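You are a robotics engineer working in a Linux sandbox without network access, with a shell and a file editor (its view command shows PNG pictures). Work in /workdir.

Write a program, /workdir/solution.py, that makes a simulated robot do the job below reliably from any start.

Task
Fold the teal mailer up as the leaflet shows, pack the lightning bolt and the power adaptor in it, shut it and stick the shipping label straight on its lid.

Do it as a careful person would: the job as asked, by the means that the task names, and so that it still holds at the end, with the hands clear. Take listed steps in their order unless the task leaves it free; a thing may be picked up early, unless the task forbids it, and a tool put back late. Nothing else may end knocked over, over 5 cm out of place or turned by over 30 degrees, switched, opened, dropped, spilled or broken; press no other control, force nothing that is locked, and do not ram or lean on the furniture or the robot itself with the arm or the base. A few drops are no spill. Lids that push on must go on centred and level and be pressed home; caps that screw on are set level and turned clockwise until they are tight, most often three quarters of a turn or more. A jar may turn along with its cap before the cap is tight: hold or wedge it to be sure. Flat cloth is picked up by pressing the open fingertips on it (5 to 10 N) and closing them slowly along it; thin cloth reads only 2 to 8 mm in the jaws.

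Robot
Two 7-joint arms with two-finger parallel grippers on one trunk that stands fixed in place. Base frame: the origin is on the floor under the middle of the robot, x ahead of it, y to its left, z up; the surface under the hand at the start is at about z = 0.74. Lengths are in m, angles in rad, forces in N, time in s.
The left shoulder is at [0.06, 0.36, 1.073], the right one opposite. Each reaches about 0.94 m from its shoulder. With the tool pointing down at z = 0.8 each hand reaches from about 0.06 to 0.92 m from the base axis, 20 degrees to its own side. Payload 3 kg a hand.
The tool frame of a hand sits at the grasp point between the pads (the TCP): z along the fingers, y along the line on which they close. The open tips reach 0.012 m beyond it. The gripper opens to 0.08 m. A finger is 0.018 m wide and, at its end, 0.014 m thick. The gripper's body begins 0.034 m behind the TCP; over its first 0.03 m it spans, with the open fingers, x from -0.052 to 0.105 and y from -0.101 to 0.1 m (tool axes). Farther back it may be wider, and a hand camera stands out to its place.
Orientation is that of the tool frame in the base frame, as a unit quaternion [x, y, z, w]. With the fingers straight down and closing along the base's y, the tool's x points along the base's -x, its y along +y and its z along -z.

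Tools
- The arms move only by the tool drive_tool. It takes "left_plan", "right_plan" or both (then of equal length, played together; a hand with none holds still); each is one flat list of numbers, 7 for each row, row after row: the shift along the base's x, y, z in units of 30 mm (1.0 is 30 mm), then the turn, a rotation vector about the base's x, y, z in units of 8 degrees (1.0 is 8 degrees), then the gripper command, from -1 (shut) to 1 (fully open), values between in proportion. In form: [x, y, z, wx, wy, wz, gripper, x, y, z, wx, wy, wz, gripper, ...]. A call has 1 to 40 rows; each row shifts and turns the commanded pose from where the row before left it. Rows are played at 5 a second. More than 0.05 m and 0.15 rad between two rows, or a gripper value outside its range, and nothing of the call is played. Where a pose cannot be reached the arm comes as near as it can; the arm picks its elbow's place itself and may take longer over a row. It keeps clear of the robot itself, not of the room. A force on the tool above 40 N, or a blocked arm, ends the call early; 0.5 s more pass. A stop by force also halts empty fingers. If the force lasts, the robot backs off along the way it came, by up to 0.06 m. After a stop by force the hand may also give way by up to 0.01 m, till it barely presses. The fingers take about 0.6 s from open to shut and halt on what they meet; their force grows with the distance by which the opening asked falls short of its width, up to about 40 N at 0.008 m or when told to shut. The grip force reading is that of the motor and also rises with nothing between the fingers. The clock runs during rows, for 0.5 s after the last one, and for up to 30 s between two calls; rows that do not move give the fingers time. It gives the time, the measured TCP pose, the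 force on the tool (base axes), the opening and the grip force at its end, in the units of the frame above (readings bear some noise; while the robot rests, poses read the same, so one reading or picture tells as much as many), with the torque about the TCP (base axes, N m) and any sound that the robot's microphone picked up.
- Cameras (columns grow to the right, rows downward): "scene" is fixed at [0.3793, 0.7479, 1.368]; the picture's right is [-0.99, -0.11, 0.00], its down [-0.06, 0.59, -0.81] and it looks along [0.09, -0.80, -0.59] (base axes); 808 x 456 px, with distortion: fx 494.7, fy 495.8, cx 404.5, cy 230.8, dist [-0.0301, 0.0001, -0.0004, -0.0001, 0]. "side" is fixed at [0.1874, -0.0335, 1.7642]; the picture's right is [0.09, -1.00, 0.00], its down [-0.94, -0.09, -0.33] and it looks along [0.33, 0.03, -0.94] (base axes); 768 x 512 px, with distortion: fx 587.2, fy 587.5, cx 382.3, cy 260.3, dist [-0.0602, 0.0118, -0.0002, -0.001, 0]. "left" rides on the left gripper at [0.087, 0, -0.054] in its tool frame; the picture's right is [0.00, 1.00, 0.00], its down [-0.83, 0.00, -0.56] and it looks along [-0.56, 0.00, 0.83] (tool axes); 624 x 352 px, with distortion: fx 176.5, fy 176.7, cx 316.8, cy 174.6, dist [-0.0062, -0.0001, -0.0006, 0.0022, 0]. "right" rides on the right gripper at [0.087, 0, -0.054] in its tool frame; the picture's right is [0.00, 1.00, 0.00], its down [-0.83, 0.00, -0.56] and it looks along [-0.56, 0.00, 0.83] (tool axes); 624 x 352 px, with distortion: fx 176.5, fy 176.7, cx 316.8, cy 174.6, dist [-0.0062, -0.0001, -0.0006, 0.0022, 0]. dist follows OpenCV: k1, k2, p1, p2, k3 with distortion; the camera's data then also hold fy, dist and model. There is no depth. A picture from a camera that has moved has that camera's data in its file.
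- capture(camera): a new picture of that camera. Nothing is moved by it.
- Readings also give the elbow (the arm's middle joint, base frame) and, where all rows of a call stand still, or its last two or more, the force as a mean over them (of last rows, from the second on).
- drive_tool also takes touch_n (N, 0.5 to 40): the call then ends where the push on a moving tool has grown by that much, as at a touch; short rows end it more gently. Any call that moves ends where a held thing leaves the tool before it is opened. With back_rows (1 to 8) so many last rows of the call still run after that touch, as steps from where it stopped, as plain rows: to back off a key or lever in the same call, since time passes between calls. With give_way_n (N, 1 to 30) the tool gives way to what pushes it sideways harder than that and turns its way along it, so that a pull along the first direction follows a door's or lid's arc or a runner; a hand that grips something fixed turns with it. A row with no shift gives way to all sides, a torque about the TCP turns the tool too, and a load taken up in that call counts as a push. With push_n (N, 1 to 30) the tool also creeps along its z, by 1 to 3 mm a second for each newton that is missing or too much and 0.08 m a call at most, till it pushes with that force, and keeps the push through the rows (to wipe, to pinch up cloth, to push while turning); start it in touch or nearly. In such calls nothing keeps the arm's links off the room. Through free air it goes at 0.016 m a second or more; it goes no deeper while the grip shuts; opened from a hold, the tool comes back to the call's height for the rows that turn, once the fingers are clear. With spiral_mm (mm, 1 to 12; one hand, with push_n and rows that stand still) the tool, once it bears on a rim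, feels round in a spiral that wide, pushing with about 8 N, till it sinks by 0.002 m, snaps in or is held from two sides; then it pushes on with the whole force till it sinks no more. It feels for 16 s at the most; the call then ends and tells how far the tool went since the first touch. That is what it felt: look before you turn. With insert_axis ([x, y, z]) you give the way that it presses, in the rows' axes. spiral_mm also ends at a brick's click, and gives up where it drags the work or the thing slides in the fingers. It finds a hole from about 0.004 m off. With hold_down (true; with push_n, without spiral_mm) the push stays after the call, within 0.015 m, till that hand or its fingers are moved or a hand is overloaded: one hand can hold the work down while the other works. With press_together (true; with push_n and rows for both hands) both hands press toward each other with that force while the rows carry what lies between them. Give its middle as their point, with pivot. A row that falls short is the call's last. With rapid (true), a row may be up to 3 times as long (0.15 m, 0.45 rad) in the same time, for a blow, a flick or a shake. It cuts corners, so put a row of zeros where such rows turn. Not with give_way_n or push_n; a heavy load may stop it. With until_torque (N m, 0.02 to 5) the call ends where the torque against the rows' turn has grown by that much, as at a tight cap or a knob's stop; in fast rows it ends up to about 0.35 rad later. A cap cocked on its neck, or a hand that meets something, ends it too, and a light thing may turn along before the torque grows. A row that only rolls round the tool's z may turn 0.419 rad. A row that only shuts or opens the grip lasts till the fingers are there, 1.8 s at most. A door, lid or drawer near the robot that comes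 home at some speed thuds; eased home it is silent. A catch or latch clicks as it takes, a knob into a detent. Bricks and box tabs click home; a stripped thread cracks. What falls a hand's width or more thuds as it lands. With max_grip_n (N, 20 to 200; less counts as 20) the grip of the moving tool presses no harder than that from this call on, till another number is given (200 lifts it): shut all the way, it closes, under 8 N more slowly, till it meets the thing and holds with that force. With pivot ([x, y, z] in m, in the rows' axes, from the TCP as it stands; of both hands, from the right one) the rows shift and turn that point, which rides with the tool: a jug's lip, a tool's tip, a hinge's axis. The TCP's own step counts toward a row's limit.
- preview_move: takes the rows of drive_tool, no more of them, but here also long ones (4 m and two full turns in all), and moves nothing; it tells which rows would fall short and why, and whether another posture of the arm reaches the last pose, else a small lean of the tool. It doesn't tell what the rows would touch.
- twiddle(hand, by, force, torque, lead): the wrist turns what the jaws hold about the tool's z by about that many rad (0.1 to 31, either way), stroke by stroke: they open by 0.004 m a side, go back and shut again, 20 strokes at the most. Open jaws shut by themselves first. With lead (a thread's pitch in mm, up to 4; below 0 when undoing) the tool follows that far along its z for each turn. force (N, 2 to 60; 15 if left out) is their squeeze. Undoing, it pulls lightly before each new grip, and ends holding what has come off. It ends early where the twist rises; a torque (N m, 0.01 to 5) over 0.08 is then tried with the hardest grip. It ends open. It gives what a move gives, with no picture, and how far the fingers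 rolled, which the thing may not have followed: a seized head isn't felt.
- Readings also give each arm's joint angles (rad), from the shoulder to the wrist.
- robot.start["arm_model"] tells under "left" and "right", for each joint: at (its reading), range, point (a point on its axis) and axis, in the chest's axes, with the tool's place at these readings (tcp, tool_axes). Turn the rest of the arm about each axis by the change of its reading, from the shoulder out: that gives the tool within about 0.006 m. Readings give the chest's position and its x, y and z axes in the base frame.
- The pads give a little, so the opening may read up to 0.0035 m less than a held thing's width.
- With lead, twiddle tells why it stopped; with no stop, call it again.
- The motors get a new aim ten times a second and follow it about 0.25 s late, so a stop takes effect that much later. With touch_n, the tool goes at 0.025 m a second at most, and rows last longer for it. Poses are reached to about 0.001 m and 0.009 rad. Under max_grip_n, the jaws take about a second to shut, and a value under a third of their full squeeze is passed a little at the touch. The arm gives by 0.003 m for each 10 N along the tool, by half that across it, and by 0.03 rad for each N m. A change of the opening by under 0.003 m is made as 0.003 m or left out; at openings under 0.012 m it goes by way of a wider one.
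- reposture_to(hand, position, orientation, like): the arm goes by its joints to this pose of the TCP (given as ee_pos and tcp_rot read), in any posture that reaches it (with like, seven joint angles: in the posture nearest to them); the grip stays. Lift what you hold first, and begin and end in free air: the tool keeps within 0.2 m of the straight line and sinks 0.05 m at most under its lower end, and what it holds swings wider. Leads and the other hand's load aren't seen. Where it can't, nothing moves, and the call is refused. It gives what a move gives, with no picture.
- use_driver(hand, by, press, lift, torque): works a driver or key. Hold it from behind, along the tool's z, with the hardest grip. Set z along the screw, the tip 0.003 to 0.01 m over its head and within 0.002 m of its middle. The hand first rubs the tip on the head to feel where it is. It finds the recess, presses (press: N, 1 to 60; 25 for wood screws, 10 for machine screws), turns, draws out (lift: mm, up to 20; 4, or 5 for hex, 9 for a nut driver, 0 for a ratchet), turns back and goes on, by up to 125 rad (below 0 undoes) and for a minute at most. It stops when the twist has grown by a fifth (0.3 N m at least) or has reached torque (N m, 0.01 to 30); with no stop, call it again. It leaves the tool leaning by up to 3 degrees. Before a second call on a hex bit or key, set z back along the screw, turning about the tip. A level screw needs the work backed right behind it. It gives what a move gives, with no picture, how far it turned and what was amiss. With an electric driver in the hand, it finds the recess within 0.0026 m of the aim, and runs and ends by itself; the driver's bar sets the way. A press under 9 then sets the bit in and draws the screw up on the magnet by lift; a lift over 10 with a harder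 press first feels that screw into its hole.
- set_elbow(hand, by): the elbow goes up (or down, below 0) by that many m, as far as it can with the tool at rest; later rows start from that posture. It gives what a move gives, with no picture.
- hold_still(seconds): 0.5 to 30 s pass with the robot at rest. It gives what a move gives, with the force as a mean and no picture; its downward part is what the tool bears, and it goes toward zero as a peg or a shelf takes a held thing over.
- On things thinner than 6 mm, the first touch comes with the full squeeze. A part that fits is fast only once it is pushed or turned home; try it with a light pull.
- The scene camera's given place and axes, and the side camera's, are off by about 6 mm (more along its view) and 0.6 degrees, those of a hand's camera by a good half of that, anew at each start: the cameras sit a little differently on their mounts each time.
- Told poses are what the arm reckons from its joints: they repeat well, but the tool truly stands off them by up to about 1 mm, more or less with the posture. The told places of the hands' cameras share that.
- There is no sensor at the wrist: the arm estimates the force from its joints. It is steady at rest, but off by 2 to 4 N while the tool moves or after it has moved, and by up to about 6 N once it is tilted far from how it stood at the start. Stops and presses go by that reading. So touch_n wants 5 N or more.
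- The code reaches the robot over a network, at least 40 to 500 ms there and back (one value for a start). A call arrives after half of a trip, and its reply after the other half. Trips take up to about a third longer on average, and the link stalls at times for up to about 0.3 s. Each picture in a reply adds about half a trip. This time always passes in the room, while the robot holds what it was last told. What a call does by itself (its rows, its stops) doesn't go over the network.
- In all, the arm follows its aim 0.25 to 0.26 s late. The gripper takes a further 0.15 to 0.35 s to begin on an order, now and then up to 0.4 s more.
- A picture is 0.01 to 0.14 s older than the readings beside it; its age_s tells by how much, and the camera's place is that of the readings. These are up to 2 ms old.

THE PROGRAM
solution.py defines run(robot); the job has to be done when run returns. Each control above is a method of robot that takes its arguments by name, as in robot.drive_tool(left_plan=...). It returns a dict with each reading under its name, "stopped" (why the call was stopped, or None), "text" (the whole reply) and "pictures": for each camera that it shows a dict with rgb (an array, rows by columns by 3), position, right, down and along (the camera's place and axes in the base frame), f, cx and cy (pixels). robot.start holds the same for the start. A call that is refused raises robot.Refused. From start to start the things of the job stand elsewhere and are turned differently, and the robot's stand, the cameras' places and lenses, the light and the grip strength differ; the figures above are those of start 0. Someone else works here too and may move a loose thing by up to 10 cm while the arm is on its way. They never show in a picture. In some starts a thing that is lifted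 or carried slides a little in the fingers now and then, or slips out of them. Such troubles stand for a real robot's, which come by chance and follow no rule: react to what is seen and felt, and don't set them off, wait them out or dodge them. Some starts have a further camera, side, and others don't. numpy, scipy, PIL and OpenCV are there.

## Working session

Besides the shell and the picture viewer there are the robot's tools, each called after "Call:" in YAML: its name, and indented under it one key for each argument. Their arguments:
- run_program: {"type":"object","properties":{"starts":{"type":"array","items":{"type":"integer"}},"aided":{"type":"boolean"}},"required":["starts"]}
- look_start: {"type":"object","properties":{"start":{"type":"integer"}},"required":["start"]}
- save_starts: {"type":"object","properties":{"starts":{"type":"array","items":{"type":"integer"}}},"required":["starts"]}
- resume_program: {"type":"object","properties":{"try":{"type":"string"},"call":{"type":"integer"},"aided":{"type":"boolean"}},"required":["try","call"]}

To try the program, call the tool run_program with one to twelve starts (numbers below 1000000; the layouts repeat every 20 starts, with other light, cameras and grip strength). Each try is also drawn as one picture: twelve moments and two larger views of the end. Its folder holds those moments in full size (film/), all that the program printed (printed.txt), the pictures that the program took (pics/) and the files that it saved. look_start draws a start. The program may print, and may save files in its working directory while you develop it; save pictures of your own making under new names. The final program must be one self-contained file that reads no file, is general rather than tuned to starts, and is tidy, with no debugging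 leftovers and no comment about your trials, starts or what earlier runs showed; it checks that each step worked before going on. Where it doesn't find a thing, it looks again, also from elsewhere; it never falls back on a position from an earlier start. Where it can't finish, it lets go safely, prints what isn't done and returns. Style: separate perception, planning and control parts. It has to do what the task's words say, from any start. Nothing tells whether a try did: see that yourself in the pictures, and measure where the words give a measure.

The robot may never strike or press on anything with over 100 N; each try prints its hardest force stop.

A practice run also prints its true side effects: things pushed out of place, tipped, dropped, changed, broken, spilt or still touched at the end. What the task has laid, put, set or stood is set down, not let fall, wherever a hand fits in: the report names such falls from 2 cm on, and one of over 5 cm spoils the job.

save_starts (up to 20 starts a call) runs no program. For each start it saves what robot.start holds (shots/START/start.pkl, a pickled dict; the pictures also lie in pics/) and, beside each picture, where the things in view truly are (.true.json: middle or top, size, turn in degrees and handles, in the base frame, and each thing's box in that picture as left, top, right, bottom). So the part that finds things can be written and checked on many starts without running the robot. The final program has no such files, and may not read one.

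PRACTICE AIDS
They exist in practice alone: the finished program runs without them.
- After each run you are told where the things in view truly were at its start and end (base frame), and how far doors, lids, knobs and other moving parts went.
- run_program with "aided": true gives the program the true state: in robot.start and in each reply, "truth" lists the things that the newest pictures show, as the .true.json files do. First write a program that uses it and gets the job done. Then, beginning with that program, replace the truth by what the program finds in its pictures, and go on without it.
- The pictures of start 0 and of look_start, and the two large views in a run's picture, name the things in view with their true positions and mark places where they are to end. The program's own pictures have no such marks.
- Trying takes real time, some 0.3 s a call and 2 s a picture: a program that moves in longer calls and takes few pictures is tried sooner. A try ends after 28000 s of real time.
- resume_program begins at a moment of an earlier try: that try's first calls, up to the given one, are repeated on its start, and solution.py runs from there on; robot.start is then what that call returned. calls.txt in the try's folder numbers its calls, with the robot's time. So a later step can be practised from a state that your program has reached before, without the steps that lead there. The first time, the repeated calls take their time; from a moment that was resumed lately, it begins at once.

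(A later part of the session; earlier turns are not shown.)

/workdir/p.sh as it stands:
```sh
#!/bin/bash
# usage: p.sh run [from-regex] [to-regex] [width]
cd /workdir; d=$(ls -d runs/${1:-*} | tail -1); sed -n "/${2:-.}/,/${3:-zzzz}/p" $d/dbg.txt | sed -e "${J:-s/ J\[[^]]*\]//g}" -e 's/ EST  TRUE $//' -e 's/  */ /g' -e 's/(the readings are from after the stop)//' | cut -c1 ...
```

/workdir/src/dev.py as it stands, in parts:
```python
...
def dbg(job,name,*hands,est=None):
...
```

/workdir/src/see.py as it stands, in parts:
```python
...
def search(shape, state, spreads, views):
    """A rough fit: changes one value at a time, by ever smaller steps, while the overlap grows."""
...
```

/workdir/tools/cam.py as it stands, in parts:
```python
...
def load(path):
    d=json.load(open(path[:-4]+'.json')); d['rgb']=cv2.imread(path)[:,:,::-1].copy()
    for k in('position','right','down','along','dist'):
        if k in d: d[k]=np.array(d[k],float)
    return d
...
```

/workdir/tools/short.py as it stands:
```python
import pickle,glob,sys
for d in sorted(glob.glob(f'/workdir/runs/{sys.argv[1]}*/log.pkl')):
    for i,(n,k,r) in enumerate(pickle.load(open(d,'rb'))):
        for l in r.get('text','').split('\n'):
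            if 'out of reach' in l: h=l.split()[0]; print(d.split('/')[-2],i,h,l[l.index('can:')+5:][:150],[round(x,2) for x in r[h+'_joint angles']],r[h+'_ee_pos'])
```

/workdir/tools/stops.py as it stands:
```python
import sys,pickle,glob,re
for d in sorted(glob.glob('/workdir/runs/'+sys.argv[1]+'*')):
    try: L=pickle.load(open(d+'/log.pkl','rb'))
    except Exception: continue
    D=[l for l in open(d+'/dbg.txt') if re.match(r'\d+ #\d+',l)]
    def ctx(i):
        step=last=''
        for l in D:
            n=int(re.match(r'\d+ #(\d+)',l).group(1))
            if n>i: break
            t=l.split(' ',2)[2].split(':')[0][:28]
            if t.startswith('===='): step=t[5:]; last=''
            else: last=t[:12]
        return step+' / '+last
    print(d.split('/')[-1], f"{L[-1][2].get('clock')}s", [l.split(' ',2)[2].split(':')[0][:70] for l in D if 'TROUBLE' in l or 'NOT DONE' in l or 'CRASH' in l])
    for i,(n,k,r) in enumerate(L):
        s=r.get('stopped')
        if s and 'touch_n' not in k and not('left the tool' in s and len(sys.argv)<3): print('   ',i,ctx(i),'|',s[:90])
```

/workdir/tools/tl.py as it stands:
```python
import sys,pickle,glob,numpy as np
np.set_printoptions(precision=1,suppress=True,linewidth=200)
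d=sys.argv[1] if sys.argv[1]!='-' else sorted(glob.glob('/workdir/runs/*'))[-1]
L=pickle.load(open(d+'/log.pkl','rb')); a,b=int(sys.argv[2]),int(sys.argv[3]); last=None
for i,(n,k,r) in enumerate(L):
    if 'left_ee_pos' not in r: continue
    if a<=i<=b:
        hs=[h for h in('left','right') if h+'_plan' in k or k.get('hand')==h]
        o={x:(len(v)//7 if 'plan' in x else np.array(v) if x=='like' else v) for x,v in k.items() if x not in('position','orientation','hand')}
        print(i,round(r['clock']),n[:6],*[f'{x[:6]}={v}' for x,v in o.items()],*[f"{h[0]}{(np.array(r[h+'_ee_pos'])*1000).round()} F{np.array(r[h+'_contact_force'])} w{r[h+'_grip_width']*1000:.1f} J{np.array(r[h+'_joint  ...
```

```bash
cd /workdir; python3 tools/stops.py 080; python3 tools/short.py 080; ./p.sh '080_start12*' 'shutting the lid' 'laying the' 250;  ./p.sh '080_start16*' 'rolling the right' 'packing the' 230
```

```text
080_start0 Nones []
080_start10 Nones ['TROUBLE the power adaptor is not where it was', 'TROUBLE a hand fell short of its pose', 'TROUBLE stopped in row 3 (left hand)']
    403 creasing the right wing / confirm | stopped in row 3 (left hand): the force on the tool passed its limit at 40 N (the readings
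080_start12 Nones ['TROUBLE stopped in row 7 (right hand)']
    380 shutting the lid 0 / tucked | stopped in row 7 (right hand): the force on the tool passed its limit at 40 N (the reading
080_start13 Nones ['TROUBLE stopped in row 9 (right hand)']
    71 raising the front wall  / confirm | stopped in row 11 (right hand): the force on the tool passed its limit at 40 N (the readin
    74 raising the front wall  / top | stopped in row 12 (right hand): the force on the tool passed its limit at 40 N (the readin
    77 raising the front wall  / top | stopped in row 12 (right hand): the force on the tool passed its limit at 40 N (the readin
    80 raising the front wall  / top | stopped in row 11 (right hand): the force on the tool passed its limit at 40 N (the readin
    139 standing the walls up 0 / confirm | stopped in row 9 (right hand): the force on the tool passed its limit at 40 N (the reading
    258 rolling the right side  / open | stopped in row 1 (right hand): the force on the tool passed its limit at 40 N (the reading
080_start14 Nones []
080_start15 Nones []
080_start16 Nones ['TROUBLE a hand fell short of its pose']
080_start18 Nones ['TROUBLE the power adaptor is not where it was']
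080_start19 Nones []
080_start5 Nones ['TROUBLE the lightning bolt is not where it was']
080_start10 263 left row 2 (row 2: the arm would meet the robot's body; short by 0.019 m and 0.0 rad) [-2.06, 0.21, 1.8, 3.03, -0.68, 0.16, -0.6] [0.3569, 0.3468, 0.8295]
701 #372 ==== shutting the lid 0:
713 #378 confirm: sup 0.76 at(475,6,-90) err(-0.9,-1.4,-0.5) EST b=87 f=91 lw=93 l=7 rw=92 t=66 TRUE b=90 f=90 lw=95 l=3 rw=92 t=67
724 #380 tucked: r[ 0.9 -11.8 88. ] w68.5 F[-1.1 1.4 6.1] box[-1. -3. 1.] -89/0 b=91 f=90 lw=95 l=60 rw=92 t=120
726 #381 TROUBLE stopped in row 7 (right hand): the force on the tool passed its limit at 40 N : l[-305.3 1.5 329.6] w0.0 F[ 0.1 0.7 -1.3] r[ 1. -13.5 91.1] w76.5 F[ 0.5 -1.3 3.3] box[-1. -0. 1.] -89/0 b=91 f=90 lw=95 l=63 rw=92 t=106
731 #387 look: sup 0.89 at(475,6,-90) err(-0.2,-1.2,-0.7) EST b=92 f=92 lw=93 l=33 rw=92 t=70 TRUE b=91 f=90 lw=95 l=34 rw=92 t=70
731 #387 ==== shutting the lid 1:
738 #393 confirm: sup 0.82 at(474,6,-90) err(-1.0,-1.1,-0.8) EST b=92 f=92 lw=93 l=33 rw=92 t=70 TRUE b=91 f=90 lw=95 l=34 rw=92 t=70
750 #396 tucked: r[ -0.5 -12. 88.8] w66.9 F[-0.6 -0.6 5.3] box[-1. 7. 1.] -90/0 b=91 f=91 lw=95 l=67 rw=92 t=106
753 #397 down: r[ -0.3 -17.8 83.1] w79.4 F[-0.2 -0.8 8.2] box[-1. 4. 1.] -90/0 b=91 f=89 lw=95 l=88 rw=92 t=92
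757 #399 pressed: r[ 0.2 -35.1 77.4] w0.0 F[ 2.1 -1.2 11.7] box[-1. 4. 1.] -90/0 b=91 f=89 lw=95 l=89 rw=92 t=90
761 #404 look: sup 0.96 at(478,5,-90) err(-0.9,-1.6,-0.1) EST b=89 f=90 lw=93 l=121 rw=92 t=82 TRUE b=91 f=89 lw=95 l=89 rw=92 t=90
761 #404 ==== laying the label on 0:
404 #170 ==== rolling the right side 0:
415 #176 confirm: sup 0.69 at(477,8,-90) err(-0.5,-1.7,-0.4) EST b=87 f=88 l=5 TRUE b=88 f=87 l=3 rbe=-3
423 #178 holding: l[-64.7 -59.9 52.7] w2.9 F[2.1 0.1 2. ] box[-1. 1. 4.] -90/2 b=88 f=88 l=3 rbe=-3
436 #182 dwell: r[ 66.5 -73.6 50.5] w80.0 F[0.1 0.3 1. ] box[-1. 0. 4.] -90/2 b=88 f=88 l=3 rbe=-3 rfe=142
449 #184 dwell: r[110.9 15.6 44.5] w79.8 F[ 0.7 -1.9 1.6] box[-14. 2. 6.] -89/3 b=88 f=87 l=3 rbe=130 rfe=82
457 #189 ears [np.float64(0.0), np.float64(0.0)]: r[282.7 -8.9 145. ] w0.0 F[ 0.6 -1. 0.7] box[-13. 0. 5.] -90/2 b=89 f=87 l=4 rbe=74 rfe=82
473 #194 raised: r[114.4 -8.5 103.1] w0.0 F[ 2.4 -1.2 0.6] box[-14. 1. 5.] -89/3 b=89 f=88 l=4 ri=5 ro=77 rt=5
482 #195 TROUBLE a hand fell short of its pose: l[-60. -60.5 52.3] w2.9 F[17.8 7.5 -3. ] r[77.9 0.1 47.7] w18.2 F[-22.2 -6. 17.7] box[-9. 0. 2.] -90/0 b=89 f=85 l=4 ri=65 rt=96
494 #203 look: sup 0.88 at(477,64,-89) err(-0.4,-1.1,0.2) EST b=87 f=89 l=4 rbe=7 rfe=66 ri=33 ro=50 rt=58 TRUE b=89 f=87 l=3 rbe=84 rfe=84 ri=38 ro=49 rt=54
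494 #203 ==== rolling the right side 1:
503 #208 confirm: sup 0.62 at(477,64,-89) err(-0.5,-1.0,0.2) EST b=87 f=89 l=4 rbe=7 rfe=66 ri=33 ro=50 rt=58 TRUE b=88 f=87 l=3 rbe=84 rfe=84 ri=38 ro=49 rt=54
510 #210 holding: l[-68.8 -61.6 54.1] w2.9 F[1.5 1. 2.8] box[-1. -1. 4.] -88/3 b=88 f=88 l=4 rbe=84 rfe=84 ri=38 ro=49 rt=54
528 #217 raised: r[113.4 -7.4 102.6] w0.0 F[-0.6 -0.1 0.6] box[-1. -1. 5.] -90/3 b=88 f=88 l=4 rbe=84 rfe=84 ri=38 ro=48 rt=54
536 #218 rolled: r[83.3 4. 45.4] w19.0 F[-4.7 -3.4 17.3] box[-3. 1. 2.] -89/0 b=88 f=86 l=4 ri=65 rt=97
541 #219 press 8.4: r[84.1 3.9 45.5] w18.2 F[-1.6 -2.7 20.8] box[-2. 1. 1.] -89/0 b=88 f=85 l=4 ri=70
543 #220 open: r[84.2 3.9 45.5] w18.2 F[-2.8 -3.5 21.6] box[-2. 1. 2.] -89/0 b=88 f=85 l=4 ri=71
552 #223 press 8.0: r[86.6 3.2 46.5] w14.8 F[-3.2 -6.2 20.1] box[0. 1. 1.] -90/0 b=88 f=85 l=4 rt=77
555 #224 open: r[87.1 3.3 34.5] w16.4 F[-1.7 -6.6 21.2] box[-0. -1. 2.] -90/0 b=88 f=85 l=4 ri=95 rt=76
565 #228 press 8.8: r[88.9 5. 31.8] w9.6 F[ 1.8 -2.3 21.2] box[-1. 0. 2.] -90/0 <heard: click, click> b=88 f=86 l=4
568 #229 open: r[88.2 4.8 31.7] w15.6 F[ 2.1 -2.4 22.9] box[-1. 0. 2.] -90/0 b=88 f=86 l=4
592 #242 look: sup 0.82 at(471,10,-90) err(-1.8,-0.8,0.5) EST b=87 f=91 l=7 rbe=84 TRUE b=89 f=89 l=4
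592 #242 ==== packing the lightning bolt 0:
```

```bash
cd /workdir; cat > /tmp/c.py <<'E'
import pickle,glob,numpy as np,re
np.set_printoptions(precision=1,suppress=True,linewidth=200)
for d in sorted(glob.glob('/workdir/runs/07[49]_*')+glob.glob('/workdir/runs/080_*')):
    L=pickle.load(open(d+'/log.pkl','rb')); T=open(d+'/dbg.txt').read()
    a=int(re.search(r'#(\d+) ==== raising the front',T).group(1)); b=int(re.search(r'#(\d+) over',T).group(1))
    i=next(i for i in range(a,b) if 'touch_n' in L[i][1]); h='left' if 'left_plan' in L[i][1] else 'right'
    o=f"{d[14:]:12} {h[0]} touch {L[i][2][h+'_ee_pos'][2]*1000-755.2:.1f} F{L[i][2][h+'_contact_force'][2]:.1f} |"
    for j in range(i+3,b):
        k,r=L[j][1],L[j][2]
        if 'left_plan' in k and 'right_plan' in k and len(k['left_plan'])>70:
            s=re.search(r'row (\d+) \((\w)',r['stopped'] or '')
            o+=f" z{r[h+'_ee_pos'][2]*1000-752.2:.1f} F{np.array(r[h+'_contact_force'])} n{len(k['left_plan'])//7} {s.groups() if s else ''};"
    print(o[:250])
E
python3 /tmp/c.py; python3 tools/tl.py runs/080_start10 255 268 | cut -c1-200;  python3 tools/tl.py runs/080_start13 136 142 | cut -c1-250; ./p.sh '080_start13*' 'standing the' 'rolling the left' 230
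```

```text
074_start0   l touch -0.0 F2.8 | z0.3 F[6.6 8.4 0.7] n17 ;
074_start10  r touch 0.2 F2.3 | z-0.1 F[-5.7  2.   1.7] n16 ;
074_start13  r touch 0.3 F1.9 | z0.3 F[-1.7 -0.2 -1.6] n16 ('7', 'r'); z0.1 F[-10.1  -2.5   2. ] n16 ;
074_start17  r touch -0.3 F1.7 | z-0.0 F[-0.4 -0.5  2.3] n17 ('9', 'r'); z-0.1 F[-0.9 -0.5  0.5] n17 ('13', 'r'); z-0.0 F[-12.3 -12.8   7.1] n17 ;
074_start5   l touch 0.2 F-0.1 | z0.2 F[-9.7  6.8  1.3] n16 ; z-0.1 F[-9.6  6.2  1.8] n18 ;
074_start9   l touch 0.1 F1.5 | z0.4 F[-0.5 -0.1  0.2] n17 ('12', 'l'); z0.1 F[0.  1.  0.1] n17 ('12', 'l'); z0.1 F[-4.6  3.1  0.5] n17 ;
079_start1   r touch 0.2 F-0.2 | z0.2 F[-3.9 -9.1  2.2] n16 ;
079_start11  l touch 0.1 F2.7 | z0.2 F[-7.5  9.8  2.2] n17 ; z0.3 F[-4.4  3.9  0.5] n19 ; z0.7 F[-3.7  7.1  1.3] n19 ; z2.1 F[-9.1 12.6  7.1] n19 ;
079_start2   r touch 0.3 F0.2 | z0.1 F[ 2.1 -6.8  0. ] n16 ;
079_start3   r touch -0.0 F0.6 | z0.3 F[-3.  -0.3  0.5] n17 ; z0.1 F[-1.1  1.   0.4] n17 ; z-0.0 F[-0.3  0.   1.2] n19 ; z0.2 F[-1.7  0.6  0.5] n19 ; z338.7 F[ 0.7 -0.2 -0.9] n17 ; z120.5 F[-0.5  0.1  0.7] n15 ; z-0.1 F[-4.3  0.   2.3] n17 ;
079_start4   l touch 0.1 F1.3 | z0.7 F[0.6 1.1 1.1] n17 ('13', 'l'); z-0.0 F[-0.6  0.3  1.7] n17 ('15', 'l'); z0.1 F[-7.3  6.1  3.9] n17 ;
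079_start6   r touch 0.5 F-0.4 | z-0.1 F[-5.7 -2.3 -0.9] n16 ;
079_start7   r touch -0.5 F1.1 | z-0.6 F[-6.6 -7.5  1.8] n17 ;
079_start8   l touch -0.0 F0.6 | z0.3 F[-7.8  2.   0.5] n17 ;
080_start0   l touch -0.1 F1.0 | z-0.0 F[7.1 8.3 1.8] n17 ;
080_start10  r touch 0.2 F1.0 | z-0.3 F[-5.4  0.9  2.4] n16 ;
080_start12  l touch -0.1 F-1.0 | z0.2 F[ 3.5 10.4  1.5] n17 ;
080_start13  r touch -0.1 F1.6 | z0.4 F[ 0.2 -0.3  0.2] n17 ('11', 'r'); z0.2 F[-0.8 -0.4  0.6] n17 ('12', 'r'); z0.3 F[-1.6  0.9  0.7] n17 ('12', 'r'); z0.1 F[-0.8  1.6 -0.1] n17 ('11', 'r'); z0.1 F[-12.3  -2.4   6.2] n17 ;
080_start14  r touch 0.2 F-1.0 | z0.1 F[-7.6  1.3 -1.1] n16 ;
080_start15  l touch 0.1 F0.9 | z0.4 F[-8.9  4.2  3.2] n17 ; z0.6 F[-12.8   6.    2.8] n19 ;
080_start16  r touch 0.1 F2.3 | z0.3 F[-4.  -0.7  1.7] n17 ;
080_start18  r touch -0.0 F0.7 | z0.6 F[-7.8 -5.5  0. ] n17 ;
080_start19  r touch -0.7 F1.4 | z-0.5 F[ 0.  -9.4  2.9] n17 ;
080_start5   l touch 0.2 F1.0 | z0.2 F[-8.2  6.8  1.2] n16 ;
257 515 drive_ left_p=14 right_=14 l[ 473.  196. 1071.] F[-0.2  0.8 -0.1] w0.0 J[-1.4  1.3  1.9  2.4 -0.9  1.2 -0.6] r[ 473. -174. 1070.] F[-1.4  1.7  1.6] w0.0 J[-1.3  1.4  1.9  2.4 -1.   1.3 -0.4] 
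258 516 drive_ left_p=2 l[ 476.  196. 1071.] F[ 0.9  0.6 -0.3] w0.0 J[-1.4  1.3  1.9  2.4 -0.9  1.2 -0.6] 
259 518 drive_ left_p=5 l[440. 348. 912.] F[ 0.  -0.5 -0.1] w69.7 J[-1.8  1.1  1.7  2.7 -1.2  1.1 -0.2] 
260 520 drive_ left_p=2 l[390. 348. 862.] F[ 1.  -0.1  1.3] w69.7 J[-2.   0.5  1.8  2.9 -0.9  0.5 -0.4] 
261 521 hold_s second=0.5 
263 522 drive_ left_p=3 l[357. 347. 830.] F[ 0.6 -1.   1.3] w69.7 J[-2.1  0.2  1.8  3.  -0.7  0.2 -0.6] 
264 524 drive_ left_p=4 l[357. 347. 832.] F[ 1.3 -1.   1. ] w79.6 J[-2.1  0.2  1.8  3.  -0.7  0.2 -0.6] 
265 525 drive_ left_p=5 l[351. 357. 931.] F[-0.7  0.3  0.7] w79.6 J[-2.5  0.9  2.2  3.  -0.8  0.8 -0.5] 
266 527 drive_ left_p=3 right_=3 l[ 351.  356. 1059.] F[-0.1  0.4  0. ] w0.0 J[-2.4  1.2  2.4  2.8 -0.6  1.3 -0.5] r[ 472. -174. 1070.] F[1.6 0.2 2.2] w0.0 J[-1.3  1.4  1.9  2.4 -1.   1.3 -0.4] 
267 529 repost like=[-1.4  1.4  2.   2.4 -1.   1.3 -0.5] l[ 473.  196. 1070.] F[ 1.  -1.9 -0.1] w0.0 J[-1.4  1.4  1.9  2.4 -1.   1.3 -0.5] 
268 530 hold_s second=0.5 
137 242 drive_ left_p=6 l[447. 211. 756.] F[-0.3  0.2  1.5] w80.0 J[-1.1  1.3  1.2  2.5 -1.7  1.1 -0.2] 
138 244 drive_ left_p=8 push_n=18.0 hold_d=True insert=[0, 0, -1] l[447. 212. 755.] F[-2.2  3.3 17.6] w79.8 J[-1.1  1.3  1.2  2.5 -1.7  1.1 -0.3] 
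139 246 drive_ right_=16 r[642. -25. 817.] F[-1.2 -0.1 -0.1] w6.1 J[-0.3  1.5  1.4  1.4 -1.2  1.5 -2.1] stopped in row 9 (right hand): the force on the tool passed its limit at 40 N (the reading
140 248 drive_ right_=4 r[643. -25. 819.] F[-0.6  0.2 -0.2] w17.9 J[-0.3  1.5  1.4  1.4 -1.2  1.5 -2.1] 
141 249 drive_ right_=5 r[665. -26. 917.] F[-1.3  0.1  1. ] w17.9 J[-0.3  1.3  1.4  1.3 -1.1  1.6 -2.2] 
142 251 drive_ left_p=4 l[447. 212. 758.] F[ 0.7 -0.2 -0.2] w80.0 J[-1.1  1.3  1.2  2.5 -1.7  1.1 -0.3] 
233 #133 ==== standing the walls up 0:
238 #137 confirm: sup 0.68 at(446,9,-90) err(0.4,0.3,0.0) EST b=58 f=60 TRUE b=55 f=61 l=4
246 #140 TROUBLE stopped in row 9 (right hand): the force on the tool passed its limit at 40 N : l[-203.2 0.9 15.6] w80.0 F[-0.2 -0.5 2.1] r[ 33.7 195.8 77.4] w6.1 F[ 0.1 -1.2 -0.1] box[-1. -0. 2.] -90/0 b=54 f=61 l=6
256 #148 look: sup 0.98 at(446,8,-90) err(0.1,-0.9,-0.0) EST b=57 f=60 l=4 TRUE b=56 f=61 l=6
256 #148 ==== standing the walls up 1:
261 #152 confirm: sup 0.75 at(446,9,-90) err(-0.2,0.1,-0.1) EST b=57 f=60 l=4 TRUE b=56 f=61 l=6
278 #157 over: l[-202.1 0.3 15.2] w79.8 F[-1.8 -2.6 18.7] r[29.7 22.9 45.3] w0.0 F[0.3 4.3 6.1] box[ 0. -2. 1.] -91/0 b=143 f=61 lbe=-14 l=7 rbe=-14
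297 #161 over: l[-201.9 1.1 15.2] w79.8 F[ 1. 1.7 17.7] r[ 29.1 -17.9 47. ] w0.0 F[ 1.2 -6.7 8.1] box[0. 4. 1.] -89/0 b=79 f=144 lfe=-16 l=6 rfe=-16
312 #169 look: sup 0.95 at(449,8,-89) err(-0.1,-0.1,-0.2) EST b=79 f=82 l=6 TRUE b=79 f=82 lfe=-3 l=6 rfe=-3
312 #169 ==== rolling the left side 0:
```

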